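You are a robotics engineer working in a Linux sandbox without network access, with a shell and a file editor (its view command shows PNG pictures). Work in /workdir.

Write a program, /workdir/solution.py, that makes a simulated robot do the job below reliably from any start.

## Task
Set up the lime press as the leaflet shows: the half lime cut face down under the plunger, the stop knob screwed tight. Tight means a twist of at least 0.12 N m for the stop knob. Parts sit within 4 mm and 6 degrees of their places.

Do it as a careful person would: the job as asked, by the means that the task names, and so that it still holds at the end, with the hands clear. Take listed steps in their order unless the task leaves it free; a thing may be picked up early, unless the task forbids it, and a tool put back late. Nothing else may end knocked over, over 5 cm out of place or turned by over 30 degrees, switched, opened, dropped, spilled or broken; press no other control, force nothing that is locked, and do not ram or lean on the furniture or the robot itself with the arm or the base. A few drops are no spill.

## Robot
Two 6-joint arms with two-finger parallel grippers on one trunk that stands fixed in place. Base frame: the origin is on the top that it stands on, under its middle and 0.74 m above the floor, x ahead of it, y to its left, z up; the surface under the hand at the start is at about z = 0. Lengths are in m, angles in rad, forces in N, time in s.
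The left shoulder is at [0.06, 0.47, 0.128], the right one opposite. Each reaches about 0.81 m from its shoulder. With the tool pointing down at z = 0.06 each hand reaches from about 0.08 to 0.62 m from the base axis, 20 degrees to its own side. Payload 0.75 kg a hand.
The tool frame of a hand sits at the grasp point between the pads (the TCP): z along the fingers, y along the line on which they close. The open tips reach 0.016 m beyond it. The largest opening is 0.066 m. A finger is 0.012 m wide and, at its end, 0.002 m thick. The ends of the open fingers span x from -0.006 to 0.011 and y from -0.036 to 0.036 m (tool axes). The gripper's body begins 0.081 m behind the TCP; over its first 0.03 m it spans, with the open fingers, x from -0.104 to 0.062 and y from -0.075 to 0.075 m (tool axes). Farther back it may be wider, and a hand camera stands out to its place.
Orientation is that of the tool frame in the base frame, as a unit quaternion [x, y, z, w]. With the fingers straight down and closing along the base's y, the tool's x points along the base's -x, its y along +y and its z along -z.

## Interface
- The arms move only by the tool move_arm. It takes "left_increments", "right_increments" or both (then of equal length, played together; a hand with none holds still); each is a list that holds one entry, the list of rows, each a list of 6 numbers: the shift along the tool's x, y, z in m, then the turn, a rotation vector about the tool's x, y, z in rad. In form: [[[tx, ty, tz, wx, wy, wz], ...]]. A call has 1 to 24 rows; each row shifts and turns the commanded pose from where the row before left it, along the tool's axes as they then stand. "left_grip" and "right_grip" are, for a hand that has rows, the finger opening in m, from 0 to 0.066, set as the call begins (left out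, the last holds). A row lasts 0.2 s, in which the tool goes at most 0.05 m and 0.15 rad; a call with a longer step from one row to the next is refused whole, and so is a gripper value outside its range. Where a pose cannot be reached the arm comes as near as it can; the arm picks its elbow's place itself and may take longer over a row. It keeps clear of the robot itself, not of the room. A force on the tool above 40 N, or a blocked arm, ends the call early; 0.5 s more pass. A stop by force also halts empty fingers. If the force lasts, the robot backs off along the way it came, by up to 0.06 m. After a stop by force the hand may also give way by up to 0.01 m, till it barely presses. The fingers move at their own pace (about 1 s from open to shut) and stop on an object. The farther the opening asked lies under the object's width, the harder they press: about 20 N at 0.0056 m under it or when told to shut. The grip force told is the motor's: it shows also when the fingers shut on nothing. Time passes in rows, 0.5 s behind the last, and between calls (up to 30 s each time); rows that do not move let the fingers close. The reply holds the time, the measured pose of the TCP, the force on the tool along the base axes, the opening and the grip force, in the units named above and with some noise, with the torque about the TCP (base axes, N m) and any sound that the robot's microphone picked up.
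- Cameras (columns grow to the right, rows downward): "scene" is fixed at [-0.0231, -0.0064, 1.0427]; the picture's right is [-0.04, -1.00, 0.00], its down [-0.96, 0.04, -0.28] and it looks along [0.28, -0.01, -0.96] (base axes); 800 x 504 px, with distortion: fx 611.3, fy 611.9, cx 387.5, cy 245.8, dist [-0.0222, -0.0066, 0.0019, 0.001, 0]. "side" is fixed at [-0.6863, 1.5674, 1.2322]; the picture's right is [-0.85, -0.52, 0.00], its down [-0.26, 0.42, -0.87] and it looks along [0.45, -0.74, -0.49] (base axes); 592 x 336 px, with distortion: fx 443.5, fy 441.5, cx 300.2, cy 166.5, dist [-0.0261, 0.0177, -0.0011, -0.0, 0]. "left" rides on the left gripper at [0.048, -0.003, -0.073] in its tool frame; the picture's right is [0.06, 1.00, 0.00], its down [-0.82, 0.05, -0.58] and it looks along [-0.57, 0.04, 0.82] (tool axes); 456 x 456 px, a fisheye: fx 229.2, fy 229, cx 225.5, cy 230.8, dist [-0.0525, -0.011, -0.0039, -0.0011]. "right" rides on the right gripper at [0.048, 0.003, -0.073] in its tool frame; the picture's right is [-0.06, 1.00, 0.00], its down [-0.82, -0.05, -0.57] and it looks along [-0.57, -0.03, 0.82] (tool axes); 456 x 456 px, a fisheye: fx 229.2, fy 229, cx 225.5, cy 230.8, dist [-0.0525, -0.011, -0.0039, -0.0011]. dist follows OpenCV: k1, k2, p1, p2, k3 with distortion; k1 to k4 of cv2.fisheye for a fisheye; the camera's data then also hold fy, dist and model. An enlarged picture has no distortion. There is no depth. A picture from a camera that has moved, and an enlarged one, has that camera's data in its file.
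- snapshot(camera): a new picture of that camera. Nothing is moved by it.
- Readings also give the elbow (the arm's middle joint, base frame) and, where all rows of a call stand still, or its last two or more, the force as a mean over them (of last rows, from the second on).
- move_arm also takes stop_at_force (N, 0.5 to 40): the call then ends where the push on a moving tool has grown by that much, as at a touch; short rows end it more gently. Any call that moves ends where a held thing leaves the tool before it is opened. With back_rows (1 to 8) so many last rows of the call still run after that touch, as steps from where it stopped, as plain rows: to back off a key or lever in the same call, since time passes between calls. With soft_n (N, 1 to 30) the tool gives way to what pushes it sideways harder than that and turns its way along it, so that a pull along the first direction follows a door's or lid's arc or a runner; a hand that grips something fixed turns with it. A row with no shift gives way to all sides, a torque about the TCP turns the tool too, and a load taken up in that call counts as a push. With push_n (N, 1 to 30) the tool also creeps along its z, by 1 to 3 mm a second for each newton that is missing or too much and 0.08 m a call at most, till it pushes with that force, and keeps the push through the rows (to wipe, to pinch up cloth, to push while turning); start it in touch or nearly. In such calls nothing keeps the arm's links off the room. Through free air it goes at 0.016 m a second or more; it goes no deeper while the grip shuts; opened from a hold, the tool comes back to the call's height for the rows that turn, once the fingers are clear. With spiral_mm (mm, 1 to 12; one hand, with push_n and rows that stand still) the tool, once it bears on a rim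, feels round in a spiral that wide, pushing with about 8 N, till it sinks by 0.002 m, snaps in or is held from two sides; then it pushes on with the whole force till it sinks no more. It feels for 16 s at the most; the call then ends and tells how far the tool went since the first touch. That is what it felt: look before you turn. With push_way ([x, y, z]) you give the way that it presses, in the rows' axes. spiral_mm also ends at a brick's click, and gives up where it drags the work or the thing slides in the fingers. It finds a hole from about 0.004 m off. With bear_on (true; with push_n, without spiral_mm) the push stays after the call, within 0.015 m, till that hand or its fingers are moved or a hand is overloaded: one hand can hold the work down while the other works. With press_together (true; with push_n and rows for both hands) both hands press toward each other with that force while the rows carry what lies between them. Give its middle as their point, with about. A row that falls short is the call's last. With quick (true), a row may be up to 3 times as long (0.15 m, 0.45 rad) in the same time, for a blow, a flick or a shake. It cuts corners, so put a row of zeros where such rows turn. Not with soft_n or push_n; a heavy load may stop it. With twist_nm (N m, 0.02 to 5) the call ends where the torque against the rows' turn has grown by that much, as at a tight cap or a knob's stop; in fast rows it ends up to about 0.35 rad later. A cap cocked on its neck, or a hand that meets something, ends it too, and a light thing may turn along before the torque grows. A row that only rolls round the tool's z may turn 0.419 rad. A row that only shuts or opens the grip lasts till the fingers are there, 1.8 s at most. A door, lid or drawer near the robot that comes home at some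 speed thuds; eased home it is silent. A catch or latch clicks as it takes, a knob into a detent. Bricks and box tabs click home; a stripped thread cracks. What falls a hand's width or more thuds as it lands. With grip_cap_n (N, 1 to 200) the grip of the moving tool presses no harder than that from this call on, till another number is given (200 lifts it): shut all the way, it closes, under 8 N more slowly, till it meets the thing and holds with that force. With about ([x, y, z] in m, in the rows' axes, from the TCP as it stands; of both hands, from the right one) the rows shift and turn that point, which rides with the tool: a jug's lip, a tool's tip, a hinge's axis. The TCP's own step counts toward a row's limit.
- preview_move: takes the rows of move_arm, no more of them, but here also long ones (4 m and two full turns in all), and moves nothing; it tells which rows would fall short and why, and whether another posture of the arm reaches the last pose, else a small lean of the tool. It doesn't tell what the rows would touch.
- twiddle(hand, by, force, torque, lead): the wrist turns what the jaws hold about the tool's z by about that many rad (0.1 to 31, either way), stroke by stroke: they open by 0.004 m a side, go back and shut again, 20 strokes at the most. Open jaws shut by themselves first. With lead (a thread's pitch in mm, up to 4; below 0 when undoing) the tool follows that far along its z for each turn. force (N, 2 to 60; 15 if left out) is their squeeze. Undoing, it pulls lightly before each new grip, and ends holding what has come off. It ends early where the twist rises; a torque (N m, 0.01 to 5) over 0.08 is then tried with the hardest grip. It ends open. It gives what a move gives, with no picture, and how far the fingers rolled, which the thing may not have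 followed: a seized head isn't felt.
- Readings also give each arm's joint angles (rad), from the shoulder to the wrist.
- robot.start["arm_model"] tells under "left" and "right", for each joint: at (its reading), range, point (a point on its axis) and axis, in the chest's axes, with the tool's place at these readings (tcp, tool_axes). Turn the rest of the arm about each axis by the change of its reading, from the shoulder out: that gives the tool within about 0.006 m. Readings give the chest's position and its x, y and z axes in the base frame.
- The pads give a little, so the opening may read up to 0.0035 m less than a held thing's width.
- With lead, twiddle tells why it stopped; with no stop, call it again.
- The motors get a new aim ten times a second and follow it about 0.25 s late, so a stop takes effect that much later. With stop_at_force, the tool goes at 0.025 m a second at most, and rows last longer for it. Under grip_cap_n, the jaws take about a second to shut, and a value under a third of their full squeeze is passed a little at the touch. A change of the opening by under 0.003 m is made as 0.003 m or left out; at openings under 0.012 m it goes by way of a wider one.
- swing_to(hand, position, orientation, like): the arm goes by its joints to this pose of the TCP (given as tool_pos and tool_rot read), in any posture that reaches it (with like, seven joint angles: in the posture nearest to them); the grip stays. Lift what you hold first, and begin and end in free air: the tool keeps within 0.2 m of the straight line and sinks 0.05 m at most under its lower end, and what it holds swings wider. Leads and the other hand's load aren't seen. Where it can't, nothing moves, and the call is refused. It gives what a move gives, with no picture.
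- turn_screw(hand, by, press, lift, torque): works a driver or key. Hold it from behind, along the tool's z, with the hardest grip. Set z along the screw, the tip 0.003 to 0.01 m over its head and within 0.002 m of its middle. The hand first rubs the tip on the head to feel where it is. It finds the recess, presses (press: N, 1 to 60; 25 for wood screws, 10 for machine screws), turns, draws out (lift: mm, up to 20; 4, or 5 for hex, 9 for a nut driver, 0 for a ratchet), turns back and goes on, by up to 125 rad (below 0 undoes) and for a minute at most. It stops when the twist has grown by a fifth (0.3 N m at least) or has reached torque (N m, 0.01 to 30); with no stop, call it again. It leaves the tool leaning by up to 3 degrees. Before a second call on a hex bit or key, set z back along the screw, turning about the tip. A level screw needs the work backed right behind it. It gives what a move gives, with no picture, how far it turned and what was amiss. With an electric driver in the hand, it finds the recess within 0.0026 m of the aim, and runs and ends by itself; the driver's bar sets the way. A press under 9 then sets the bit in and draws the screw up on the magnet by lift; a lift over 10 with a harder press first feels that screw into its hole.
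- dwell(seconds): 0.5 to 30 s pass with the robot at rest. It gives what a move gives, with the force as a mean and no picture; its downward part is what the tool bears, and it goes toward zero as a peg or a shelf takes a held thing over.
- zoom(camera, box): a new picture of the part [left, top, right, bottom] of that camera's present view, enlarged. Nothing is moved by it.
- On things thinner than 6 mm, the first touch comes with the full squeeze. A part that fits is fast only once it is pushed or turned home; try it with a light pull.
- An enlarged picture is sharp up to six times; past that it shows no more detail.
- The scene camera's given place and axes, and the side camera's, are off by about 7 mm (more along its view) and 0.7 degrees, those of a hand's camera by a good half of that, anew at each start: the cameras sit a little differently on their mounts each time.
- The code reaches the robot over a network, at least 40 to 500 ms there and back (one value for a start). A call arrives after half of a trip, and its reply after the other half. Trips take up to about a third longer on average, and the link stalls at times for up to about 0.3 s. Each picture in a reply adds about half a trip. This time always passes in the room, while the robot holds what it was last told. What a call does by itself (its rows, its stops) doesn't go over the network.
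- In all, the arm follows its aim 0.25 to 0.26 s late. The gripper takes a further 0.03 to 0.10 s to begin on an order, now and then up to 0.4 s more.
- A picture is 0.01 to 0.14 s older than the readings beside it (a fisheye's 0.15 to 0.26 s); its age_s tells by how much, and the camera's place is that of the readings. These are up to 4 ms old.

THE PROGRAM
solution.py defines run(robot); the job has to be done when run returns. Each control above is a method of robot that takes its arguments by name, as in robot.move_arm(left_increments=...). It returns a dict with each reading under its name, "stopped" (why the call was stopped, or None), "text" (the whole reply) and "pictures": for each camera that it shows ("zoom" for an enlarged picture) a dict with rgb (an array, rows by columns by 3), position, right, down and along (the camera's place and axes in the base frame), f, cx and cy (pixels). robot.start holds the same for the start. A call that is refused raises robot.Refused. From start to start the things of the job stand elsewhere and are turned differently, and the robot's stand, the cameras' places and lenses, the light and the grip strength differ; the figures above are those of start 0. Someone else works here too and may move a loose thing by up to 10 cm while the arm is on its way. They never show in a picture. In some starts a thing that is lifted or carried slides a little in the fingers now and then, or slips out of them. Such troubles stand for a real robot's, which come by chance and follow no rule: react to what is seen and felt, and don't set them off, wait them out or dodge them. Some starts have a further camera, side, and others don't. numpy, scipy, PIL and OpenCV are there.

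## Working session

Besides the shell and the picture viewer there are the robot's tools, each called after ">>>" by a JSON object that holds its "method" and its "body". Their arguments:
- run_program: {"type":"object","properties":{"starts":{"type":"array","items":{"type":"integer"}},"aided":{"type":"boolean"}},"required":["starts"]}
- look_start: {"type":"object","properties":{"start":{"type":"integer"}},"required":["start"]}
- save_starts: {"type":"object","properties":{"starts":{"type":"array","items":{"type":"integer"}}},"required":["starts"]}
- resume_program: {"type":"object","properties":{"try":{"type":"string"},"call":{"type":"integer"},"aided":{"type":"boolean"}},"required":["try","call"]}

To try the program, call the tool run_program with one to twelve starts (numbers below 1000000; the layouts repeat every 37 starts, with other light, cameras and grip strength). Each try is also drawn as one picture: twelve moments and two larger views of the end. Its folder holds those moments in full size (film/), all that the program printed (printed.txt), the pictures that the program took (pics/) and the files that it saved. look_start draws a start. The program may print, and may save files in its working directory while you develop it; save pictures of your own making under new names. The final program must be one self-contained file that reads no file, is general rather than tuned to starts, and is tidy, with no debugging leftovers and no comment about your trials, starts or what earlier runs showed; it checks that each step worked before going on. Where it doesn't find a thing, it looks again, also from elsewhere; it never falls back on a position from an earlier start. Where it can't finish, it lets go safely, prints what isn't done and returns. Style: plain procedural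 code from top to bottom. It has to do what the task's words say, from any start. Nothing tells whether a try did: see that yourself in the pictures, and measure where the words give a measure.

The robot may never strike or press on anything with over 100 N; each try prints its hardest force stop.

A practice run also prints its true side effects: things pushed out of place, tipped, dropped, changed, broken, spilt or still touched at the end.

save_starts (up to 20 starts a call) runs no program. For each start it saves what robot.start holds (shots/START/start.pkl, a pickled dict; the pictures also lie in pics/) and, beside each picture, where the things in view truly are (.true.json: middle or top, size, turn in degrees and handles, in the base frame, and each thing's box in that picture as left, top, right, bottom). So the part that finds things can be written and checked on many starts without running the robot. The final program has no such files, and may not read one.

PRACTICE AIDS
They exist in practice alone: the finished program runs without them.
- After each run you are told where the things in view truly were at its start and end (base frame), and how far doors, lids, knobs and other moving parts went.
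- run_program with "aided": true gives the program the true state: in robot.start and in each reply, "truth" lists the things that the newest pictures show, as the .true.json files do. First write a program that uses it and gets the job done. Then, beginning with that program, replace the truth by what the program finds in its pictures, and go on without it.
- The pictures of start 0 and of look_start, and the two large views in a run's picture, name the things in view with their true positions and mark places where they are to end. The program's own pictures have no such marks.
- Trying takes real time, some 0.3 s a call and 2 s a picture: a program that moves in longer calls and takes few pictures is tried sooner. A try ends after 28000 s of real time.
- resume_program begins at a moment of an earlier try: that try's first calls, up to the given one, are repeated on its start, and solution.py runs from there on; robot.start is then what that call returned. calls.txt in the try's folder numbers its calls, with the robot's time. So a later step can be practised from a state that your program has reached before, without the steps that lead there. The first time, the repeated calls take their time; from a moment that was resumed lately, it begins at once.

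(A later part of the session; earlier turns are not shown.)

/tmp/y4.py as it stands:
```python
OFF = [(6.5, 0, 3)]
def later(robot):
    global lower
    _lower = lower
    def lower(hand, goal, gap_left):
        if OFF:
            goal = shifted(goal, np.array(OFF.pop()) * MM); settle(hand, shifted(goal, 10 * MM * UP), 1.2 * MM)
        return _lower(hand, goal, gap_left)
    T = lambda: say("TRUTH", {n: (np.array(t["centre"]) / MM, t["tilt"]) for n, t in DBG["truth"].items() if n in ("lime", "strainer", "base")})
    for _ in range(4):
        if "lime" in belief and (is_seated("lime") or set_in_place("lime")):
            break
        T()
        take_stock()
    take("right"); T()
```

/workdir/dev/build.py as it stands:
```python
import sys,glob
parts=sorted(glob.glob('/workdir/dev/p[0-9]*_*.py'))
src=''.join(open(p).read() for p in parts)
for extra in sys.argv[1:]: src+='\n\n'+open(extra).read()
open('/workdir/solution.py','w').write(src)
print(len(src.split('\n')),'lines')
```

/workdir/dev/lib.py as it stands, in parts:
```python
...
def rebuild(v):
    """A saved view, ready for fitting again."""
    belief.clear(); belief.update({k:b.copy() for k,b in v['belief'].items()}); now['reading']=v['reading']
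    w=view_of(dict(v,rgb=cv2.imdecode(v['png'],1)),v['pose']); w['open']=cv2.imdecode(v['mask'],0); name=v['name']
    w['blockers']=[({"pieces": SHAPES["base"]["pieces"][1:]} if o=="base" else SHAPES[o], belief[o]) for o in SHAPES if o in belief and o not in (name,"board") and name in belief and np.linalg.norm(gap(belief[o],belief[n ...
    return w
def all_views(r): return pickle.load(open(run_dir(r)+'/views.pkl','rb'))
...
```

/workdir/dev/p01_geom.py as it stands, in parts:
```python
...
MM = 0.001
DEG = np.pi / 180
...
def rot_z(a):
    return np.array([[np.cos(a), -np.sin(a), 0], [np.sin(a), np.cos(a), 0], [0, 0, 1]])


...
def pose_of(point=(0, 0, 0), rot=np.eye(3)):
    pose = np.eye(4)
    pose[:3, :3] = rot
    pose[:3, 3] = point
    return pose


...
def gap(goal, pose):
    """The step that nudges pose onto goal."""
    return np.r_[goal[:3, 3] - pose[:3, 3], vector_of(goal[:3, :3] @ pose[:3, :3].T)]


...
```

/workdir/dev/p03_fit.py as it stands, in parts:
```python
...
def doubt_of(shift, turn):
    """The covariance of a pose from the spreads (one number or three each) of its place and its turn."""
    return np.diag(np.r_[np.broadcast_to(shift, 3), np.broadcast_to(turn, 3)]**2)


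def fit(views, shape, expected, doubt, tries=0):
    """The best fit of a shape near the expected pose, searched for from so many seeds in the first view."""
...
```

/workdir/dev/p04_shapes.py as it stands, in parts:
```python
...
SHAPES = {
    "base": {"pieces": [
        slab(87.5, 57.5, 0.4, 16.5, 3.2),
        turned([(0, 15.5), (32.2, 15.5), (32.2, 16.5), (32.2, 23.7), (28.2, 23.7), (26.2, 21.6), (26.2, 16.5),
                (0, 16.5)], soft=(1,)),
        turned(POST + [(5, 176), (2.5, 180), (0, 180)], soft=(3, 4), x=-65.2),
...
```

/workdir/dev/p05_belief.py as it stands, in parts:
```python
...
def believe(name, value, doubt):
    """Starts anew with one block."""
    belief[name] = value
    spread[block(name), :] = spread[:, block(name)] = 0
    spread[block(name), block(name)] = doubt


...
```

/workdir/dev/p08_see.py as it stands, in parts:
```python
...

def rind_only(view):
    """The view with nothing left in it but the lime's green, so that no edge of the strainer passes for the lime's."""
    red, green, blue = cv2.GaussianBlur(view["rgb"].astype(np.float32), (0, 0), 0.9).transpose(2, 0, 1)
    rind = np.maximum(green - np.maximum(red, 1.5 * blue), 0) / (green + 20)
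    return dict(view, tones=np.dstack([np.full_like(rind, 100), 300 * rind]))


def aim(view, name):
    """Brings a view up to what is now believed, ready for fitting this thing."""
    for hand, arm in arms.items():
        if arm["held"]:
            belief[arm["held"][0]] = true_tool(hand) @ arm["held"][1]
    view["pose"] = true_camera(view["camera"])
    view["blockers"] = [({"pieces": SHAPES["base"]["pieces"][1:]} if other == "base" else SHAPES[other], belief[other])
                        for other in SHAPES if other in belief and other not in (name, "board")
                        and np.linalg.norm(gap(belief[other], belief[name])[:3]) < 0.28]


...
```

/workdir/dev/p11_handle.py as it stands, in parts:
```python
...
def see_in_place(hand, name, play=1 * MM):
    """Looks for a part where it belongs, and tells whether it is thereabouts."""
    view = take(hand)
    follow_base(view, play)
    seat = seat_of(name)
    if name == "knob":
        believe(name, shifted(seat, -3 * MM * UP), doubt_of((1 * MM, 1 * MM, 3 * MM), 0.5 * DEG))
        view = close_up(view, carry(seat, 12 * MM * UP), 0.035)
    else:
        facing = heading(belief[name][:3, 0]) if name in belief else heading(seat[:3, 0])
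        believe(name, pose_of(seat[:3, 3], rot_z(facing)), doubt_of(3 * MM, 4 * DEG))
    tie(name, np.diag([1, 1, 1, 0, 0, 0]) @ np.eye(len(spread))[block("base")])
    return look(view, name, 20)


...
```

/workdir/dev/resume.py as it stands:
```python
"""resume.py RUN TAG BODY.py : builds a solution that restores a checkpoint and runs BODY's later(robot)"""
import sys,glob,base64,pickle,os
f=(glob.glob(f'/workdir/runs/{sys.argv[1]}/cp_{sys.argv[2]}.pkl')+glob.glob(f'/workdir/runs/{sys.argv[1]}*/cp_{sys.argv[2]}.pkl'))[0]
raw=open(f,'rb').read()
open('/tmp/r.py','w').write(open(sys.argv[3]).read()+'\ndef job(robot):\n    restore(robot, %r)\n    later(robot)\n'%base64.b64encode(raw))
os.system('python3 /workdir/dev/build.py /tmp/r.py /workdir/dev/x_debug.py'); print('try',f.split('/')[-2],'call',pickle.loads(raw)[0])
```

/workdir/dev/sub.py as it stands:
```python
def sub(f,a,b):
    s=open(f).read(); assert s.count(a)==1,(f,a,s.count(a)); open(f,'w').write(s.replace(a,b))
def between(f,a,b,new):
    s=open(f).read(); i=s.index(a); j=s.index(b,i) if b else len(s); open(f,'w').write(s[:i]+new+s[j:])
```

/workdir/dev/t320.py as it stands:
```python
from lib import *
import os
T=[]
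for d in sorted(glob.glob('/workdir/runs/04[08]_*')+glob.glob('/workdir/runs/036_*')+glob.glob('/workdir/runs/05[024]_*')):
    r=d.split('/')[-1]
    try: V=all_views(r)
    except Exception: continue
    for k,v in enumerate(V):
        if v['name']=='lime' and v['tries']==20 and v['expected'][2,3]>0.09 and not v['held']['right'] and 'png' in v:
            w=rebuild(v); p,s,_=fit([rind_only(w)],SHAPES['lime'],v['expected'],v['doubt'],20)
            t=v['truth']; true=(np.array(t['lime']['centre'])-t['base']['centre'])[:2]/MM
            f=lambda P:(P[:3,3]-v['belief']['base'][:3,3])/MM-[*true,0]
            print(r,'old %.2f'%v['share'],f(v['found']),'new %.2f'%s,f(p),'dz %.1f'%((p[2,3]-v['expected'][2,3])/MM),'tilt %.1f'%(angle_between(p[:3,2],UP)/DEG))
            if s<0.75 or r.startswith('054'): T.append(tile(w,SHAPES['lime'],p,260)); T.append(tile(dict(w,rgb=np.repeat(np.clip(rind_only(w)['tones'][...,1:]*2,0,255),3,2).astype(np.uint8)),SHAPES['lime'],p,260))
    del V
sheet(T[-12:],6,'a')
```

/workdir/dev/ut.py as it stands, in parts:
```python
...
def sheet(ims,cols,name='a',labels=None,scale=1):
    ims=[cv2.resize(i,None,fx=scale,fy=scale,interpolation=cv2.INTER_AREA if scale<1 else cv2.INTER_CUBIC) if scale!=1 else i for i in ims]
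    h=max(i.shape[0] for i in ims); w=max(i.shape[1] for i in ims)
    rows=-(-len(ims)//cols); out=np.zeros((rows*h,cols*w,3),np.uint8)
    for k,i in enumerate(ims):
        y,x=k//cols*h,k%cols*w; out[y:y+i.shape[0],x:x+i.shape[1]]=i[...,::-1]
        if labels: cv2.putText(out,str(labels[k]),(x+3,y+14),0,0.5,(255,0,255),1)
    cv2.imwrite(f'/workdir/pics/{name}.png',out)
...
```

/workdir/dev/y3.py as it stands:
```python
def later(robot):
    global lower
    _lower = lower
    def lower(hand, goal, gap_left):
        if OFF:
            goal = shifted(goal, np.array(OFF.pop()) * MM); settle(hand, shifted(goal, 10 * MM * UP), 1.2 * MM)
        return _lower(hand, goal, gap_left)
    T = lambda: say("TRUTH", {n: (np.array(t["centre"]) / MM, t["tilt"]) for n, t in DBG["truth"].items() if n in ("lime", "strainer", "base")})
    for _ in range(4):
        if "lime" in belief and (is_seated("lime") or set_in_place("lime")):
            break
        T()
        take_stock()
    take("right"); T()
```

```bash
cd /workdir/dev; sed -n 206,232p p03_fit.py; cat > t321.py <<'E'
from lib import *
V=all_views('054_start474')
for k in (58,67):
    v=V[k]; w=rebuild(v)
    for extra in (0,4):
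        for tries in (20,60):
            p,s,_=fit([w],SHAPES['lime'],v['expected'],v['doubt']+doubt_of(extra*MM,0),tries)
            print(k,extra,tries,'%.2f'%s,gap(p,v['expected'])[:3]/MM)
    seed=fit([rind_only(w)],SHAPES['lime'],v['expected'],v['doubt'],20)[0]
    p,s,_=fit([w],SHAPES['lime'],seed,v['doubt'],0); print('seeded %.2f'%s,gap(p,v['expected'])[:3]/MM)
    p,s,_=fit([w],SHAPES['lime'],seed,v['doubt'],20); print('seeded20 %.2f'%s,gap(p,v['expected'])[:3]/MM)
E
python3 t321.py
```

```text
def first_guesses(view, shape, expected, doubt, tries):
    """Poses drawn from the doubt, each shifted across the line of sight to where its outline best covers edges."""
    pixels = trace(view, shape, expected)[0]
    if len(pixels) < 12:
        return []
    across = view["pose"][:3, :2]
    slopes = (project(view, expected[:3, 3] + 1e-4 * across.T) - project(view, expected[:3, 3])).T / 1e-4
    shrink = max(1.0, np.ptp(pixels, axis=0).max() / 70)
    spread = np.sqrt(np.linalg.eigvalsh(slopes @ across.T @ doubt[:3, :3] @ across @ slopes.T)[-1])
    steps = int(min(2.5 * spread / shrink + 2, 45))
    maps = np.pad(edge_maps(view, shrink, 2 * shape.get("faint", 0.015)), [(0, 0)] + [(steps + 2, steps + 2)] * 2)
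    draws = np.random.default_rng(0).multivariate_normal(np.zeros(6), doubt, tries)
    draws[0] = 0
    draws[:, :3] -= 0.6 * draws[:, :3] @ across @ across.T
    found = []
    for seed in (nudged(expected, draw) for draw in draws):
        spots, normals, _ = trace(view, shape, seed)
        ways = np.round(np.arctan2(normals[:, 1], normals[:, 0]) / (np.pi / 8)).astype(int) % 8
        score = np.zeros((2 * steps + 1, 2 * steps + 1), np.float32)
        for way, (col, row) in zip(ways, np.round((spots + 0.5) / shrink + 1.5).astype(int)):
            score += maps[way, row:row + 2 * steps + 1, col:col + 2 * steps + 1]
        peaks = np.argwhere(score == cv2.dilate(score, np.ones((5, 5))))
        for row, col in peaks[np.argsort(-score[tuple(peaks.T)])[:2]]:
            shift = across @ np.linalg.solve(slopes, np.array([col - steps, row - steps]) * shrink)
            found.append((score[row, col] / max(len(spots), len(pixels)), shifted(seed, shift)))
    return [pose for _, pose in sorted(found, key=lambda pair: -pair[0])[:2 + tries // 6]]

58 0 20 0.89 [ 5.8 -1.4  3.3]
58 0 60 0.89 [ 5.8 -1.4  3.3]
58 4 20 0.90 [ 6.  -1.4  3.2]
58 4 60 0.90 [ 6.  -1.4  3.2]
seeded 0.90 [ 6.4 -1.1  2.8]
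seeded20 0.90 [ 6.4 -1.1  2.8]
67 0 20 0.59 [ 0.3 -0.6  0.7]
67 0 60 0.61 [ 0.3 -0.7  0.9]
67 4 20 0.83 [ 6.6 -1.1  4.7]
67 4 60 0.83 [ 6.6 -1.1  4.7]
seeded 0.78 [ 6.8 -0.6  4.1]
seeded20 0.80 [ 6.8 -0.5  4.1]
```

```bash
cd /workdir/dev; python3 - <<'E'
from sub import *
between('p08_see.py','def rind_only(','def aim(','')
sub('p11_handle.py','''rot_z(facing)), doubt_of(3 * MM, 4 * DEG))''','''rot_z(facing)), doubt_of((6 if name == "lime" else 3) * MM, 4 * DEG))''')
s=open('t320.py').read().replace("fit([rind_only(w)],SHAPES['lime'],v['expected'],v['doubt'],20)","fit([w],SHAPES['lime'],v['expected'],v['doubt']+doubt_of(5.2*MM,0),20)")
s=s.replace("            print(r,","            n+=1\n            if np.linalg.norm(f(p)-f(v['found']))>0.5 or s<0.7: print(r,").replace("T=[]","n=0")
s=s[:s.index("            if s<0.75")]+"    del V\nprint(n,'views')\n"
open('t320.py','w').write(s)
E
python3 t320.py | sed 's/_start/ /; s/  */ /g'; (echo "OFF = [(6.5, 0, 3)]"; cat y3.py) > /tmp/y4.py; python3 resume.py 050_start474 lime /tmp/y4.py
```

```text
036 64 old 0.82 [ 2.2 -0.6 102.2] new 0.84 [ 2.5 -0.9 103.5] dz 2.2 tilt 10.4
040 81 old 0.71 [ 0.2 -0.5 101. ] new 0.81 [ 0.4 -0.9 104. ] dz 4.8 tilt 0.2
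040 82 old 0.63 [ 1.2 -0.7 99. ] new 0.56 [ 0.9 -2.1 98.1] dz -1.3 tilt 0.0
048 400 old 0.85 [ -0.3 -0.8 100.5] new 0.87 [ -0.4 -1.1 100.9] dz 1.7 tilt 0.7
054 474 old 0.59 [-5.1 0.2 98.3] new 0.83 [ 1.3 -0.3 102.4] dz 4.8 tilt 0.8
42 views
1915 lines
try 050_start474 call 98
```

>>> {"method": "resume_program", "body": {"try": "050_start474", "call": 98, "aided": true}}

```text
start 474: the program ran to its end; ended at 368 s after 60 calls; force stops 0; side effects: none; picture: runs/055_start474/film.png
truly, at the start (base frame, m): lime press base middle [0.215, 0.1, 0.092], turned 105.0 degrees; juice glass middle [0.281, -0.338, 0.03], turned -57.0 degrees; drip collar middle [0.224, -0.054, 0.021], turned 26.0 degrees; pip strainer middle [0.137, -0.184, 0.016], turned 1.0 degrees; half lime middle [0.178, -0.387, 0.013], turned 177.0 degrees; plunger bar middle [0.404, -0.128, 0.038], turned 180.0 degrees; stop knob middle [0.252, -0.173, 0.024], turned 61.0 degrees; press board middle [0.257, -0.178, 0.005], turned -90.0 degrees; lime press leaflet middle [0.506, 0.152, 0.133], turned -87.0 degrees
truly, at the end (base frame, m): lime press base middle [0.215, 0.1, 0.092], turned 105.0 degrees; juice glass middle [0.215, 0.101, 0.048], turned 37.0 degrees; drip collar middle [0.215, 0.101, 0.082], turned 11.0 degrees; pip strainer middle [0.215, 0.1, 0.095], turned 83.0 degrees; half lime middle [0.215, 0.101, 0.113], turned 16.0 degrees; plunger bar middle [0.404, -0.127, 0.038], turned 180.0 degrees; stop knob middle [0.252, -0.173, 0.024], turned 61.0 degrees; lime press leaflet middle [0.506, 0.152, 0.133], turned -87.0 degrees; press board middle [0.257, -0.178, 0.005], turned -90.0 degrees
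```

```bash
cd /workdir/dev; cat > N <<'E'
#!/bin/bash
awk '/TRUTH/{f=1} f' /workdir/runs/$1*/debug.txt | grep -E "TRUTH|is_seated lime|centre_lime|STOPPED|settle|set_fingers|Error|pick|study|False" | sed "s/array//g; s/  */ /g; s/[()']//g" | cut -c1-125
E
chmod +x N; ./N 055
```

```text
 303.8 TRUTH {base: [215., 100., 92.], 0, strainer: [215., 100., 95.], 0, lime: [220., 101., 115.], 6}
 334.9 c44 find False 
 343.5 c48 study lime True tilt 7 / 6 
 343.5 c48 is_seated lime False miss [6.2 0.1 5.2] tilt 7.0 
 346.4 c49 set_fingers right 66.0 -> 66.1 F 0.0 
 352.7 c51 is_seated lime False miss [6.2 0.3 4.6] tilt 0.7 
 356.5 c53 settle right True miss [-0.8 0.2 0.1] [0.1 0.1 0.1] at [210.9 101.4 123.7] F [5.7, 17.1, 2.9] 
 361.1 c55 set_fingers right 44.0 -> 42.8 F 0.1 
 362.8 c56 set_fingers right 66.0 -> 65.9 F 0.1 
 366.6 c59 is_seated lime True miss [0.4 0.7 2.1] tilt 0.4 
 366.6 c59 centre_lime right True 
 366.6 TRUTH {base: [215., 100., 92.], 0, strainer: [215., 100., 95.], 0, lime: [215., 101., 113.], 0}
```

```bash
cd /workdir/dev; python3 - <<'E'
from sub import *
sub('p11_handle.py','''        believe(name, pose_of(seat[:3, 3], rot_z(facing)), doubt_of((6 if name == "lime" else 3) * MM, 4 * DEG))''','''        aside = 6 * MM if name == "lime" else 3 * MM
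        believe(name, pose_of(seat[:3, 3], rot_z(facing)), doubt_of((aside, aside, 3 * MM), 4 * DEG))''')
sub('t320.py',"doubt_of(5.2*MM,0)","doubt_of((5.2*MM,5.2*MM,0),0)")
E
python3 t320.py | sed 's/_start/ /; s/  */ /g'; (echo "OFF = [(-3, 6.5, 3)]"; cat y3.py) > /tmp/y4.py; python3 resume.py 048_start372 lime /tmp/y4.py
```

```text
040 81 old 0.71 [ 0.2 -0.5 101. ] new 0.79 [ 0.1 -0.5 100.2] dz 1.0 tilt 0.4
040 82 old 0.63 [ 1.2 -0.7 99. ] new 0.57 [ 1.2 -2.1 98.8] dz -0.5 tilt 0.0
054 474 old 0.89 [ 0.5 -0.3 102.5] new 0.90 [ 1. -0.1 102. ] dz 2.8 tilt 1.1
054 474 old 0.59 [-5.1 0.2 98.3] new 0.77 [ 1.4 0. 101.8] dz 4.2 tilt 1.0
42 views
1916 lines
try 048_start372 call 105
```

>>> {"method": "resume_program", "body": {"try": "048_start372", "call": 105, "aided": true}}

```text
start 372: the program ran to its end; ended at 358 s after 59 calls; force stops 0; side effects: none; picture: runs/056_start372/film.png
truly, at the start (base frame, m): lime press base middle [0.334, 0.015, 0.092], turned 38.0 degrees; juice glass middle [0.211, -0.333, 0.03], turned 121.0 degrees; drip collar middle [0.249, -0.478, 0.011], turned -99.0 degrees; pip strainer middle [0.458, -0.263, 0.019], turned -169.0 degrees; half lime middle [0.265, -0.206, 0.023], turned -161.0 degrees; plunger bar middle [0.481, -0.397, 0.032], turned 88.0 degrees; stop knob middle [0.305, -0.329, 0.024], turned 142.0 degrees; press board middle [0.354, -0.283, 0.005], turned -92.0 degrees
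truly, at the end (base frame, m): lime press base middle [0.334, 0.015, 0.092], turned 38.0 degrees; juice glass middle [0.334, 0.016, 0.048], turned -58.0 degrees; drip collar middle [0.334, 0.017, 0.082], turned -163.0 degrees; pip strainer middle [0.335, 0.018, 0.095], turned 169.0 degrees; half lime middle [0.335, 0.018, 0.113], turned 128.0 degrees; plunger bar middle [0.481, -0.397, 0.032], turned 88.0 degrees; stop knob middle [0.305, -0.329, 0.024], turned 142.0 degrees; lime press leaflet middle [0.6, 0.026, 0.133], turned -90.0 degrees; press board middle [0.354, -0.283, 0.005], turned -92.0 degrees
```

```bash
cd /workdir/dev; ./N 056; (echo "OFF = [(-7, 9.5, 4)]"; cat y3.py) > /tmp/y4.py; python3 resume.py 048_start397 lime /tmp/y4.py
```

```text
 290.6 TRUTH {base: [334., 15., 92.], 0, strainer: [334., 15., 95.], 0, lime: [332., 21., 115.], 7}
 315.3 c40 find False 
 323.6 c44 study lime True tilt 1 / 7 
 323.6 c44 is_seated lime False miss [-2.5 7.8 5.1] tilt 0.7 
 326.2 c45 set_fingers right 66.0 -> 66.0 F 0.2 
 338.7 c48 is_seated lime False miss [-1.2 7.1 3.5] tilt 1.4 
 347.4 c52 settle right True miss [ 0.1 1.1 -0.2] [0. 0.2 0.4] at [333.9 11.6 123.9] F [0.1, 1.9, 3.3] 
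 351.7 c54 set_fingers right 44.0 -> 45.6 F 0.2 
 353.7 c55 set_fingers right 66.0 -> 65.5 F 0.1 
 357.6 c58 is_seated lime True miss [0.7 3.4 1.1] tilt 0.5 
 357.6 c58 centre_lime right True 3s
 357.6 TRUTH {base: [334., 15., 92.], 0, strainer: [335., 18., 95.], 0, lime: [335., 18., 113.], 0}
1916 lines
try 048_start397 call 112
```

>>> {"method": "resume_program", "body": {"try": "048_start397", "call": 112, "aided": true}}

```text
start 397: the program ran to its end; ended at 487 s after 78 calls; force stops 0; side effects: none; picture: runs/057_start397/film.png
truly, at the start (base frame, m): lime press base middle [0.159, 0.075, 0.092], turned -55.0 degrees; juice glass middle [0.149, -0.186, 0.04], turned -16.0 degrees; drip collar middle [0.156, -0.367, 0.011], turned 81.0 degrees; pip strainer middle [0.268, -0.303, 0.019], turned 34.0 degrees; half lime middle [0.336, -0.02, 0.013], turned -86.0 degrees; plunger bar middle [0.3, -0.098, 0.042], turned -180.0 degrees; stop knob middle [0.221, -0.166, 0.024], turned -36.0 degrees; lime press leaflet middle [0.488, 0.158, 0.133], turned -86.0 degrees; press board middle [0.234, -0.197, 0.005], turned -90.0 degrees
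truly, at the end (base frame, m): lime press base middle [0.159, 0.075, 0.092], turned -55.0 degrees; juice glass middle [0.159, 0.076, 0.048], turned 49.0 degrees; drip collar middle [0.158, 0.077, 0.082], turned -124.0 degrees; pip strainer middle [0.159, 0.078, 0.095], turned -149.0 degrees; half lime middle [0.158, 0.077, 0.113], turned 27.0 degrees; plunger bar middle [0.3, -0.098, 0.042], turned -180.0 degrees; stop knob middle [0.221, -0.166, 0.024], turned -36.0 degrees; press board middle [0.234, -0.197, 0.005], turned -90.0 degrees; lime press leaflet middle [0.488, 0.158, 0.133], turned -86.0 degrees
```

```bash
cd /workdir/dev; ./N 057
```

```text
 381.0 TRUTH {base: [159., 75., 92.], 0, strainer: [158., 75., 95.], 0, lime: [152., 84., 116.], 10}
 415.6 c46 find False 
 425.9 c50 study lime True tilt 2 / 10 
 425.9 c50 is_seated lime False miss [-6.8 8.9 7.1] tilt 1.7 
 430.6 c51 set_fingers right 65.0 -> 65.5 F 0.1 
 452.9 c59 settle right True miss [-0.7 -0.5 -0.6] [-0.3 0.1 -0.3] at [151.7 83.4 158.9] F [4.8, 18.6, 3.6] 
 457.1 c61 settle right True miss [ 0.1 -0.3 -0.6] [ 0.1 0. -0.1] at [151.5 84.2 123.9] F [0.7, 5.2, 4.8] 
 462.1 c63 set_fingers right 0.0 -> 42.8 F 3.2 
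 464.8 c66 pick right lime True 5s
 475.9 c71 settle right True miss [-0.2 -0.1 1.2] [-0.1 -0. 0.1] at [154.6 77.8 126.2] F [4.7, 18.4, 1.7] 
 482.3 c75 set_fingers right 54.0 -> 53.8 F 0.1 
 484.8 c77 is_seated lime True miss [-1.1 0.7 1.1] tilt 0.2 
 484.8 TRUTH {base: [159., 75., 92.], 0, strainer: [159., 78., 95.], 0, lime: [158., 77., 113.], 0}
```

```bash
cd /workdir/dev; python3 build.py; cp ../solution.py clean_v3.py; awk 'length>120' ../solution.py | wc -l; grep -nE "open\(|pickle|truth|DBG|rind" ../solution.py; python3 - <<'E'
import ast,re
s=open('/workdir/solution.py').read(); t=ast.parse(s)
names=[n.name for n in t.body if isinstance(n,ast.FunctionDef)]+[x.id for n in t.body if isinstance(n,ast.Assign) for x in ast.walk(n.targets[0]) if isinstance(x,ast.Name)]
print('unused',[n for n in names if len(re.findall(r'\b'+n+r'\b',s))<2], 'twice',{n for n in names if names.count(n)>1})
E
```

```text
1777 lines
0
unused ['run'] twice set()
```

>>> {"method": "run_program", "body": {"starts": [500,501,502,503,504,505,506,507,508,509,510,511]}}

```text
start 500: the program ran to its end; ended at 1102 s after 540 calls; force stops 0; side effects: none; picture: runs/058_start500/film.png
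truly, at the start (base frame, m): lime press base middle [0.317, 0.008, 0.092], turned 166.0 degrees; juice glass middle [0.496, -0.296, 0.03], turned 82.0 degrees; drip collar middle [0.221, -0.452, 0.017], turned -27.0 degrees; pip strainer middle [0.247, -0.136, 0.009], turned -40.0 degrees; half lime middle [0.496, -0.366, 0.013], turned -13.0 degrees; plunger bar middle [0.398, -0.294, 0.042], turned 84.0 degrees; stop knob middle [0.31, -0.262, 0.024], turned -132.0 degrees; press board middle [0.318, -0.306, 0.005], turned -90.0 degrees
truly, at the end (base frame, m): lime press base middle [0.315, 0.009, 0.092], turned 164.0 degrees; juice glass middle [0.314, 0.008, 0.048], turned 120.0 degrees; drip collar middle [0.314, 0.009, 0.082], turned 179.0 degrees; pip strainer middle [0.315, 0.009, 0.095], turned -117.0 degrees; half lime middle [0.314, 0.009, 0.112], turned 6.0 degrees; plunger bar middle [0.316, 0.009, 0.157], turned 164.0 degrees; stop knob middle [0.252, 0.026, 0.186], turned -90.0 degrees; press board middle [0.318, -0.306, 0.005], turned -90.0 degrees

start 501: the program ran to its end; ended at 1215 s after 594 calls; force stops 0; side effects: none; picture: runs/058_start501/film.png
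truly, at the start (base frame, m): lime press base middle [0.147, 0.092, 0.092], turned -7.0 degrees; juice glass middle [0.112, -0.167, 0.04], turned -169.0 degrees; drip collar middle [0.124, -0.298, 0.017], turned -41.0 degrees; pip strainer middle [0.308, -0.064, 0.016], turned -62.0 degrees; half lime middle [0.288, 0.028, 0.013], turned 70.0 degrees; plunger bar middle [0.267, -0.322, 0.042], turned 89.0 degrees; stop knob middle [0.233, -0.193, 0.024], turned -175.0 degrees; lime press leaflet middle [0.489, 0.15, 0.133], turned -90.0 degrees; press board middle [0.225, -0.208, 0.005], turned -75.0 degrees
truly, at the end (base frame, m): lime press base middle [0.147, 0.092, 0.092], turned -7.0 degrees; juice glass middle [0.148, 0.091, 0.048], turned 88.0 degrees; drip collar middle [0.147, 0.092, 0.082], turned -178.0 degrees; pip strainer middle [0.147, 0.092, 0.095], turned -6.0 degrees; half lime middle [0.148, 0.092, 0.112], turned 4.0 degrees; plunger bar middle [0.147, 0.091, 0.157], turned -7.0 degrees; stop knob middle [0.211, 0.084, 0.186], turned -63.0 degrees; lime press leaflet middle [0.489, 0.15, 0.133], turned -90.0 degrees; press board middle [0.225, -0.208, 0.005], turned -75.0 degrees

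start 502: the program ran to its end; ended at 1568 s after 643 calls; force stops 0; side effects: none; picture: runs/058_start502/film.png
truly, at the start (base frame, m): lime press base middle [0.196, -0.031, 0.092], turned 66.0 degrees; juice glass middle [0.253, -0.469, 0.03], turned -12.0 degrees; drip collar middle [0.377, -0.09, 0.011], turned 120.0 degrees; pip strainer middle [0.452, -0.292, 0.009], turned 54.0 degrees; half lime middle [0.153, -0.305, 0.017], turned -56.0 degrees; plunger bar middle [0.363, -0.28, 0.042], turned -89.0 degrees; stop knob middle [0.291, -0.291, 0.024], turned 49.0 degrees; press board middle [0.285, -0.3, 0.005], turned -90.0 degrees
truly, at the end (base frame, m): lime press base middle [0.196, -0.03, 0.092], turned 67.0 degrees; juice glass middle [0.198, -0.03, 0.048], turned 0.0 degrees; drip collar middle [0.197, -0.03, 0.082], turned 151.0 degrees; pip strainer middle [0.197, -0.03, 0.095], turned -44.0 degrees; half lime middle [0.2, -0.029, 0.112], turned 172.0 degrees; plunger bar middle [0.196, -0.03, 0.157], turned -113.0 degrees; stop knob middle [0.222, 0.03, 0.186], turned 96.0 degrees; press board middle [0.285, -0.3, 0.005], turned -90.0 degrees

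start 503: the program ran to its end; ended at 1018 s after 538 calls; force stops 0; side effects: none; picture: runs/058_start503/film.png
truly, at the start (base frame, m): lime press base middle [0.286, 0.012, 0.092], turned -8.0 degrees; juice glass middle [0.406, -0.111, 0.03], turned -39.0 degrees; drip collar middle [0.347, -0.452, 0.016], turned -43.0 degrees; pip strainer middle [0.176, -0.212, 0.009], turned 83.0 degrees; half lime middle [0.226, -0.307, 0.013], turned 178.0 degrees; plunger bar middle [0.448, -0.289, 0.042], turned -85.0 degrees; stop knob middle [0.37, -0.274, 0.024], turned -84.0 degrees; press board middle [0.361, -0.302, 0.005], turned -89.0 degrees
truly, at the end (base frame, m): lime press base middle [0.289, 0.003, 0.092], turned -15.0 degrees; juice glass middle [0.29, 0.003, 0.048], turned 35.0 degrees; drip collar middle [0.29, 0.003, 0.082], turned -11.0 degrees; pip strainer middle [0.29, 0.003, 0.095], turned -40.0 degrees; half lime middle [0.29, 0.003, 0.112], turned -54.0 degrees; plunger bar middle [0.288, 0.003, 0.157], turned 165.0 degrees; stop knob middle [0.352, -0.014, 0.186], turned -42.0 degrees; press board middle [0.361, -0.302, 0.005], turned -89.0 degrees

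start 504: the program ran to its end; ended at 1316 s after 586 calls; force stops 0; side effects: none; picture: runs/058_start504/film.png
truly, at the start (base frame, m): lime press base middle [0.283, 0.088, 0.092], turned -44.0 degrees; juice glass middle [0.279, -0.082, 0.04], turned -86.0 degrees; drip collar middle [0.2, -0.162, 0.017], turned -158.0 degrees; pip strainer middle [0.389, -0.326, 0.017], turned -97.0 degrees; half lime middle [0.218, -0.292, 0.023], turned -22.0 degrees; plunger bar middle [0.502, -0.238, 0.032], turned 102.0 degrees; stop knob middle [0.326, -0.177, 0.024], turned 136.0 degrees; press board middle [0.321, -0.181, 0.005], turned -96.0 degrees; lime press leaflet middle [0.602, 0.168, 0.133], turned -89.0 degrees
truly, at the end (base frame, m): lime press base middle [0.283, 0.089, 0.092], turned -43.0 degrees; juice glass middle [0.281, 0.089, 0.048], turned -51.0 degrees; drip collar middle [0.281, 0.089, 0.082], turned -112.0 degrees; pip strainer middle [0.28, 0.089, 0.095], turned 26.0 degrees; half lime middle [0.282, 0.09, 0.112], turned 67.0 degrees; plunger bar middle [0.282, 0.089, 0.157], turned 137.0 degrees; stop knob middle [0.33, 0.045, 0.186], turned -168.0 degrees

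start 505: the program ran to its end; ended at 1356 s after 583 calls; force stops 0; side effects: none; picture: runs/058_start505/film.png
truly, at the start (base frame, m): lime press base middle [0.199, -0.003, 0.092], turned 45.0 degrees; juice glass middle [0.336, -0.168, 0.04], turned -143.0 degrees; drip collar middle [0.407, -0.304, 0.017], turned -109.0 degrees; pip strainer middle [0.161, -0.338, 0.015], turned -52.0 degrees; half lime middle [0.274, -0.413, 0.013], turned 142.0 degrees; plunger bar middle [0.132, -0.203, 0.032], turned 102.0 degrees; stop knob middle [0.331, -0.289, 0.024], turned -177.0 degrees; press board middle [0.285, -0.25, 0.005], turned -90.0 degrees; lime press leaflet middle [0.532, 0.088, 0.133], turned -96.0 degrees
truly, at the end (base frame, m): lime press base middle [0.199, -0.001, 0.092], turned 46.0 degrees; juice glass middle [0.199, -0.002, 0.048], turned -7.0 degrees; drip collar middle [0.198, -0.001, 0.082], turned -22.0 degrees; pip strainer middle [0.199, -0.001, 0.095], turned -108.0 degrees; half lime middle [0.2, 0.0, 0.112], turned 133.0 degrees; plunger bar middle [0.199, 0.0, 0.157], turned -134.0 degrees; stop knob middle [0.245, 0.045, 0.186], turned -111.0 degrees; press board middle [0.285, -0.25, 0.005], turned -90.0 degrees

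start 506: the program ran to its end; ended at 962 s after 527 calls; force stops 0; side effects: none; picture: runs/058_start506/film.png
truly, at the start (base frame, m): lime press base middle [0.186, 0.081, 0.092], turned -103.0 degrees; juice glass middle [0.33, -0.284, 0.04], turned -146.0 degrees; drip collar middle [0.346, -0.013, 0.011], turned -84.0 degrees; pip strainer middle [0.151, -0.211, 0.01], turned -40.0 degrees; half lime middle [0.291, -0.361, 0.013], turned 91.0 degrees; plunger bar middle [0.432, -0.151, 0.038], turned -165.0 degrees; stop knob middle [0.324, -0.167, 0.024], turned 89.0 degrees; lime press leaflet middle [0.545, 0.128, 0.133], turned -97.0 degrees; press board middle [0.285, -0.2, 0.005], turned -90.0 degrees
truly, at the end (base frame, m): lime press base middle [0.186, 0.081, 0.092], turned -103.0 degrees; juice glass middle [0.187, 0.081, 0.048], turned 69.0 degrees; drip collar middle [0.186, 0.081, 0.082], turned -72.0 degrees; pip strainer middle [0.186, 0.081, 0.095], turned -112.0 degrees; half lime middle [0.186, 0.081, 0.112], turned 109.0 degrees; plunger bar middle [0.187, 0.081, 0.157], turned -103.0 degrees; stop knob middle [0.172, 0.017, 0.186], turned 124.0 degrees; press board middle [0.285, -0.2, 0.005], turned -90.0 degrees

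start 507: the program ran to its end; ended at 1104 s after 543 calls; force stops 0; side effects: none; picture: runs/058_start507/film.png
truly, at the start (base frame, m): lime press base middle [0.215, -0.071, 0.092], turned -73.0 degrees; juice glass middle [0.458, -0.4, 0.03], turned 68.0 degrees; drip collar middle [0.395, -0.177, 0.011], turned -22.0 degrees; pip strainer middle [0.199, -0.525, 0.009], turned -140.0 degrees; half lime middle [0.138, -0.25, 0.013], turned 78.0 degrees; plunger bar middle [0.377, -0.372, 0.042], turned -87.0 degrees; stop knob middle [0.322, -0.386, 0.024], turned -53.0 degrees; press board middle [0.291, -0.356, 0.005], turned -87.0 degrees
truly, at the end (base frame, m): lime press base middle [0.215, -0.071, 0.092], turned -73.0 degrees; juice glass middle [0.215, -0.071, 0.048], turned 133.0 degrees; drip collar middle [0.215, -0.071, 0.082], turned -64.0 degrees; pip strainer middle [0.215, -0.071, 0.095], turned 15.0 degrees; half lime middle [0.214, -0.072, 0.112], turned 34.0 degrees; plunger bar middle [0.215, -0.07, 0.157], turned 107.0 degrees; stop knob middle [0.234, -0.133, 0.186], turned -12.0 degrees; press board middle [0.291, -0.356, 0.005], turned -87.0 degrees

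start 508: the program ran to its end; ended at 1103 s after 525 calls; force stops 0; side effects: none; picture: runs/058_start508/film.png
truly, at the start (base frame, m): lime press base middle [0.159, 0.075, 0.092], turned -55.0 degrees; juice glass middle [0.149, -0.186, 0.04], turned -16.0 degrees; drip collar middle [0.156, -0.367, 0.011], turned 81.0 degrees; pip strainer middle [0.268, -0.303, 0.019], turned 34.0 degrees; half lime middle [0.336, -0.02, 0.013], turned -86.0 degrees; plunger bar middle [0.3, -0.098, 0.042], turned -180.0 degrees; stop knob middle [0.221, -0.166, 0.024], turned -36.0 degrees; lime press leaflet middle [0.488, 0.158, 0.133], turned -86.0 degrees; press board middle [0.234, -0.197, 0.005], turned -90.0 degrees
truly, at the end (base frame, m): lime press base middle [0.159, 0.076, 0.092], turned -54.0 degrees; juice glass middle [0.159, 0.077, 0.048], turned -41.0 degrees; drip collar middle [0.16, 0.077, 0.082], turned -129.0 degrees; pip strainer middle [0.16, 0.077, 0.095], turned -140.0 degrees; half lime middle [0.16, 0.077, 0.112], turned 21.0 degrees; plunger bar middle [0.16, 0.076, 0.157], turned -54.0 degrees; stop knob middle [0.197, 0.023, 0.186], turned -66.0 degrees; lime press leaflet middle [0.488, 0.158, 0.133], turned -86.0 degrees; press board middle [0.234, -0.197, 0.005], turned -90.0 degrees

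start 509: the program ran to its end; ended at 1092 s after 581 calls; force stops 0; side effects: none; picture: runs/058_start509/film.png
truly, at the start (base frame, m): lime press base middle [0.277, 0.001, 0.092], turned 81.0 degrees; juice glass middle [0.349, -0.449, 0.036], turned 20.0 degrees; drip collar middle [0.214, -0.285, 0.017], turned 8.0 degrees; pip strainer middle [0.232, -0.426, 0.019], turned -13.0 degrees; half lime middle [0.493, -0.237, 0.013], turned 88.0 degrees; plunger bar middle [0.38, -0.25, 0.042], turned -142.0 degrees; stop knob middle [0.347, -0.345, 0.024], turned 90.0 degrees; press board middle [0.335, -0.3, 0.005], turned -90.0 degrees
truly, at the end (base frame, m): lime press base middle [0.283, 0.006, 0.092], turned 86.0 degrees; juice glass middle [0.284, 0.006, 0.048], turned 116.0 degrees; drip collar middle [0.283, 0.006, 0.082], turned -175.0 degrees; pip strainer middle [0.283, 0.006, 0.095], turned 175.0 degrees; half lime middle [0.284, 0.007, 0.112], turned 151.0 degrees; plunger bar middle [0.283, 0.006, 0.157], turned -94.0 degrees; stop knob middle [0.288, 0.071, 0.186], turned 60.0 degrees; press board middle [0.335, -0.3, 0.005], turned -90.0 degrees

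start 510: the program ran to its end; ended at 1074 s after 565 calls; force stops 0; side effects: none; picture: runs/058_start510/film.png
truly, at the start (base frame, m): lime press base middle [0.236, 0.094, 0.092], turned 117.0 degrees; juice glass middle [0.184, -0.113, 0.037], turned 139.0 degrees; drip collar middle [0.229, -0.374, 0.011], turned -168.0 degrees; pip strainer middle [0.406, 0.0, 0.009], turned 104.0 degrees; half lime middle [0.507, -0.184, 0.013], turned -121.0 degrees; plunger bar middle [0.402, -0.18, 0.042], turned -84.0 degrees; stop knob middle [0.32, -0.183, 0.024], turned 148.0 degrees; press board middle [0.316, -0.169, 0.005], turned -84.0 degrees; lime press leaflet middle [0.574, 0.128, 0.133], turned -91.0 degrees
truly, at the end (base frame, m): lime press base middle [0.235, 0.093, 0.092], turned 118.0 degrees; juice glass middle [0.236, 0.093, 0.048], turned 117.0 degrees; drip collar middle [0.237, 0.094, 0.082], turned -51.0 degrees; pip strainer middle [0.236, 0.094, 0.095], turned 138.0 degrees; half lime middle [0.235, 0.095, 0.112], turned -160.0 degrees; plunger bar middle [0.236, 0.093, 0.157], turned -62.0 degrees; stop knob middle [0.205, 0.151, 0.186], turned 104.0 degrees

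start 511: the program ran to its end; ended at 1181 s after 586 calls; force stops 0; side effects: none; picture: runs/058_start511/film.png
truly, at the start (base frame, m): lime press base middle [0.214, 0.1, 0.092], turned 105.0 degrees; juice glass middle [0.281, -0.338, 0.03], turned -57.0 degrees; drip collar middle [0.224, -0.054, 0.021], turned 26.0 degrees; pip strainer middle [0.137, -0.184, 0.016], turned 1.0 degrees; half lime middle [0.178, -0.387, 0.013], turned 177.0 degrees; plunger bar middle [0.404, -0.127, 0.038], turned 180.0 degrees; stop knob middle [0.252, -0.173, 0.024], turned 61.0 degrees; lime press leaflet middle [0.505, 0.152, 0.133], turned -87.0 degrees; press board middle [0.257, -0.178, 0.005], turned -90.0 degrees
truly, at the end (base frame, m): lime press base middle [0.214, 0.1, 0.092], turned 105.0 degrees; juice glass middle [0.214, 0.1, 0.048], turned 36.0 degrees; drip collar middle [0.215, 0.101, 0.082], turned 25.0 degrees; pip strainer middle [0.216, 0.101, 0.095], turned -148.0 degrees; half lime middle [0.216, 0.102, 0.112], turned -57.0 degrees; plunger bar middle [0.214, 0.1, 0.157], turned -75.0 degrees; stop knob middle [0.198, 0.163, 0.186], turned -9.0 degrees
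```

```bash
cd /workdir/dev; python3 - <<'E'
from ut import *
import os
d='/workdir/runs/058_start502/pics/'
N=sorted(os.path.basename(f)[:-4] for f in glob.glob(d+'*.png'))
N=[n for n in N if 'zoom' not in n and 90<int(n[:3])<330]
print(len(N),' '.join(N))
ims=[cv2.resize(cv2.imread(d+n+'.png')[...,::-1][:330,63:393] if 'scene' not in n else cv2.imread(d+n+'.png')[...,::-1][:,150:654],(170,170),interpolation=cv2.INTER_AREA) for n in N]
sheet(ims[:60],10,'a',[n[:3] for n in N])
E
```

```text
52 098_scene 101_right 106_scene 109_right 115_right 118_right 124_right 128_right 131_right 136_right 142_right 144_right 151_right 156_right 158_right 162_right 171_right 173_right 177_scene 180_right 181_right 185_scene 189_right 195_right 197_right 203_right 212_scene 215_right 216_right 220_scene 224_right 230_right 232_right 238_right 244_right 246_right 250_right 256_right 259_right 268_right 273_right 277_right 284_right 289_right 292_right 300_right 304_right 306_right 311_right 317_right 320_right 327_right
```

View /workdir/pics/a.png

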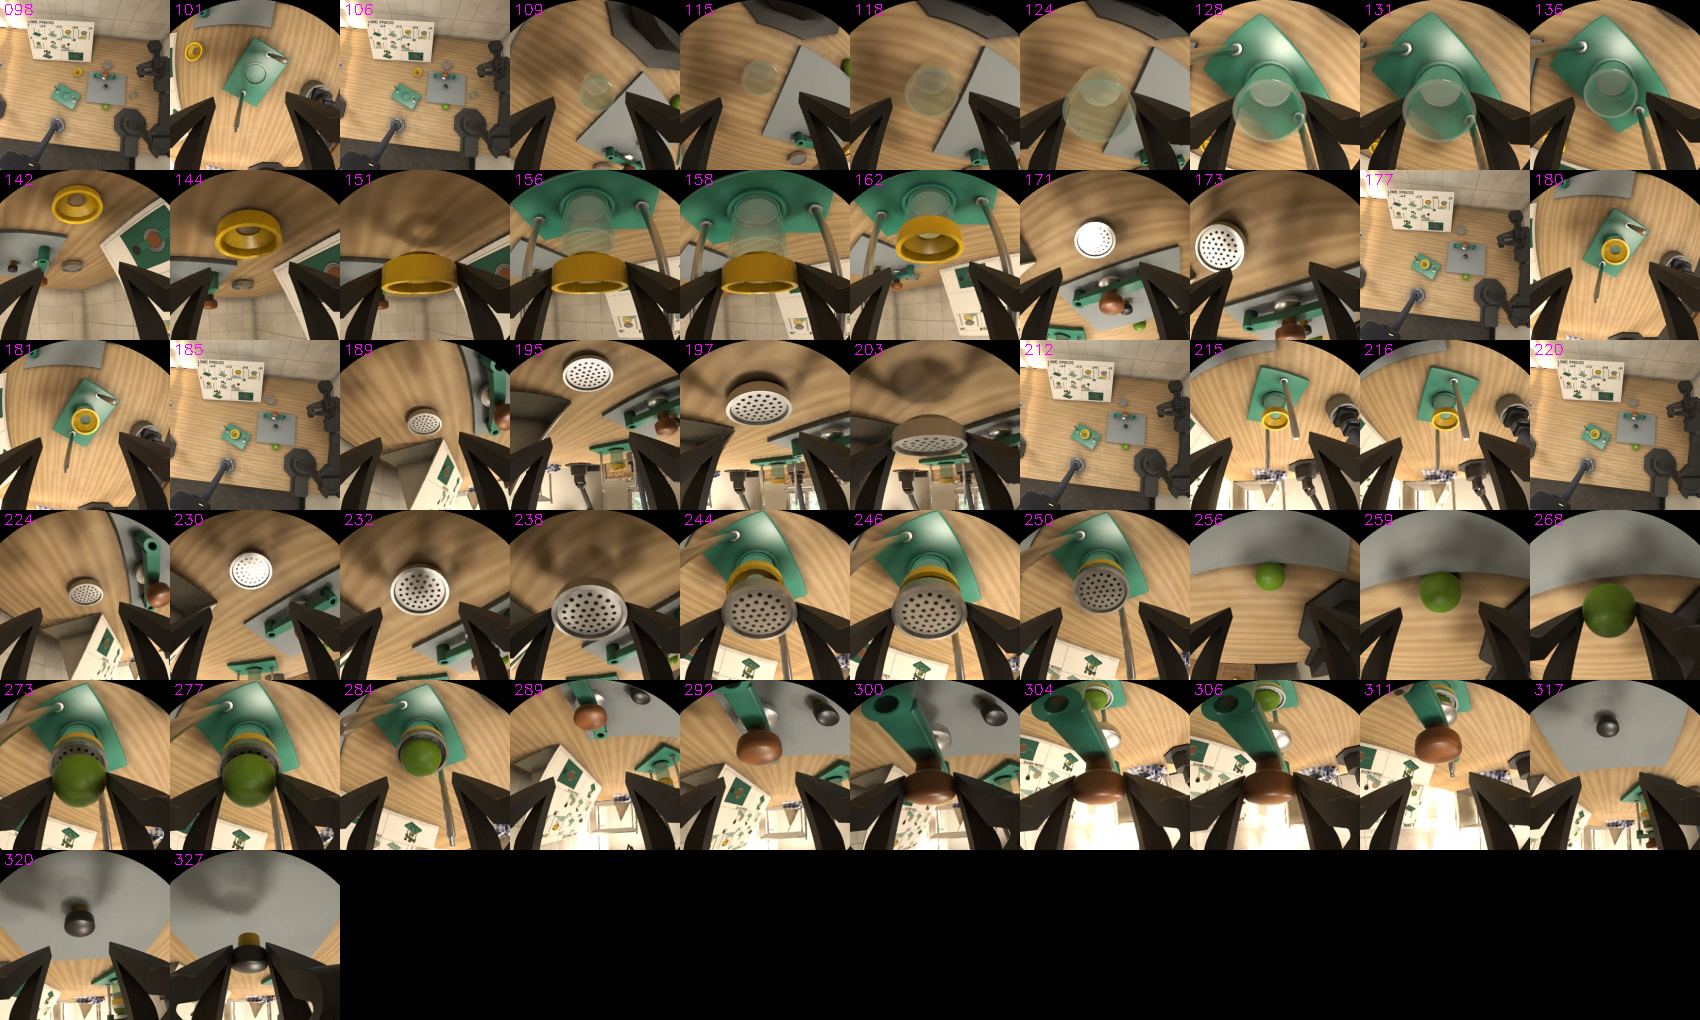

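```bash
cd /workdir/dev; python3 - <<'E'
import glob,os
d='/workdir/runs/058_start502/'
N=[n for n in sorted(os.path.basename(f)[:-4] for f in glob.glob(d+'pics/*.png')) if not n.startswith('000')]
C=[l.split() for l in open(d+'calls.txt') if l.split()[-1] in('snapshot','zoom')]
print(len(N),len(C)); print([(n,c[0]) for n,c in zip(N,C) if 268<=int(n[:3])<=312])
E
printf 'def run(robot):\n    robot.snapshot(camera="scene")\n' > /workdir/solution.py
```

```text
141 141
[('268_right', '229'), ('269_zoom', '230'), ('273_right', '234'), ('274_zoom', '235'), ('277_right', '238'), ('278_zoom', '239'), ('284_right', '244'), ('289_right', '249'), ('290_zoom', '250'), ('292_right', '252'), ('293_zoom', '253'), ('300_right', '259'), ('304_right', '263'), ('306_right', '265'), ('311_right', '270')]
```

>>> {"method": "resume_program", "body": {"try": "058_start502", "call": 244}}

```text
start 502: the program ran to its end; ended at 681 s after 1 calls; force stops 0; side effects: none; picture: runs/059_start502/film.png
truly, at the start (base frame, m): lime press base middle [0.196, -0.031, 0.092], turned 66.0 degrees; juice glass middle [0.253, -0.469, 0.03], turned -12.0 degrees; drip collar middle [0.377, -0.09, 0.011], turned 120.0 degrees; pip strainer middle [0.452, -0.292, 0.009], turned 54.0 degrees; half lime middle [0.153, -0.305, 0.017], turned -56.0 degrees; plunger bar middle [0.363, -0.28, 0.042], turned -89.0 degrees; stop knob middle [0.291, -0.291, 0.024], turned 49.0 degrees; press board middle [0.285, -0.3, 0.005], turned -90.0 degrees
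truly, at the end (base frame, m): lime press base middle [0.196, -0.031, 0.092], turned 66.0 degrees; juice glass middle [0.197, -0.032, 0.048], turned -1.0 degrees; drip collar middle [0.196, -0.031, 0.082], turned 150.0 degrees; pip strainer middle [0.197, -0.031, 0.095], turned -45.0 degrees; half lime middle [0.199, -0.031, 0.113], turned 172.0 degrees; plunger bar middle [0.363, -0.28, 0.042], turned -89.0 degrees; stop knob middle [0.291, -0.291, 0.024], turned 49.0 degrees; press board middle [0.285, -0.3, 0.005], turned -90.0 degrees; lime press leaflet middle [0.551, 0.039, 0.133], turned -87.0 degrees
```

```bash
cp /workdir/dev/clean_v3.py /workdir/solution.py; cd /workdir/dev; grep -h "is_seated lime True" /workdir/runs/04[08]*/debug.txt /workdir/runs/036*/debug.txt | sed 's/.*miss \[//; s/\].*//' | awk '{printf "%.1f ", sqrt($1*$1+$2*$2)}' | tr ' ' '\n' | sort -n | tr '\n' ' '
```

```text
0.3 0.3 0.4 0.5 0.6 0.6 0.6 0.7 0.7 0.7 0.7 0.8 0.8 0.8 0.8 0.9 0.9 0.9 0.9 0.9 1.0 1.0 1.0 1.1 1.1 1.2 1.3 1.4 1.5 1.6 1.7 1.7 2.2 2.8 3.5 3.6 
```

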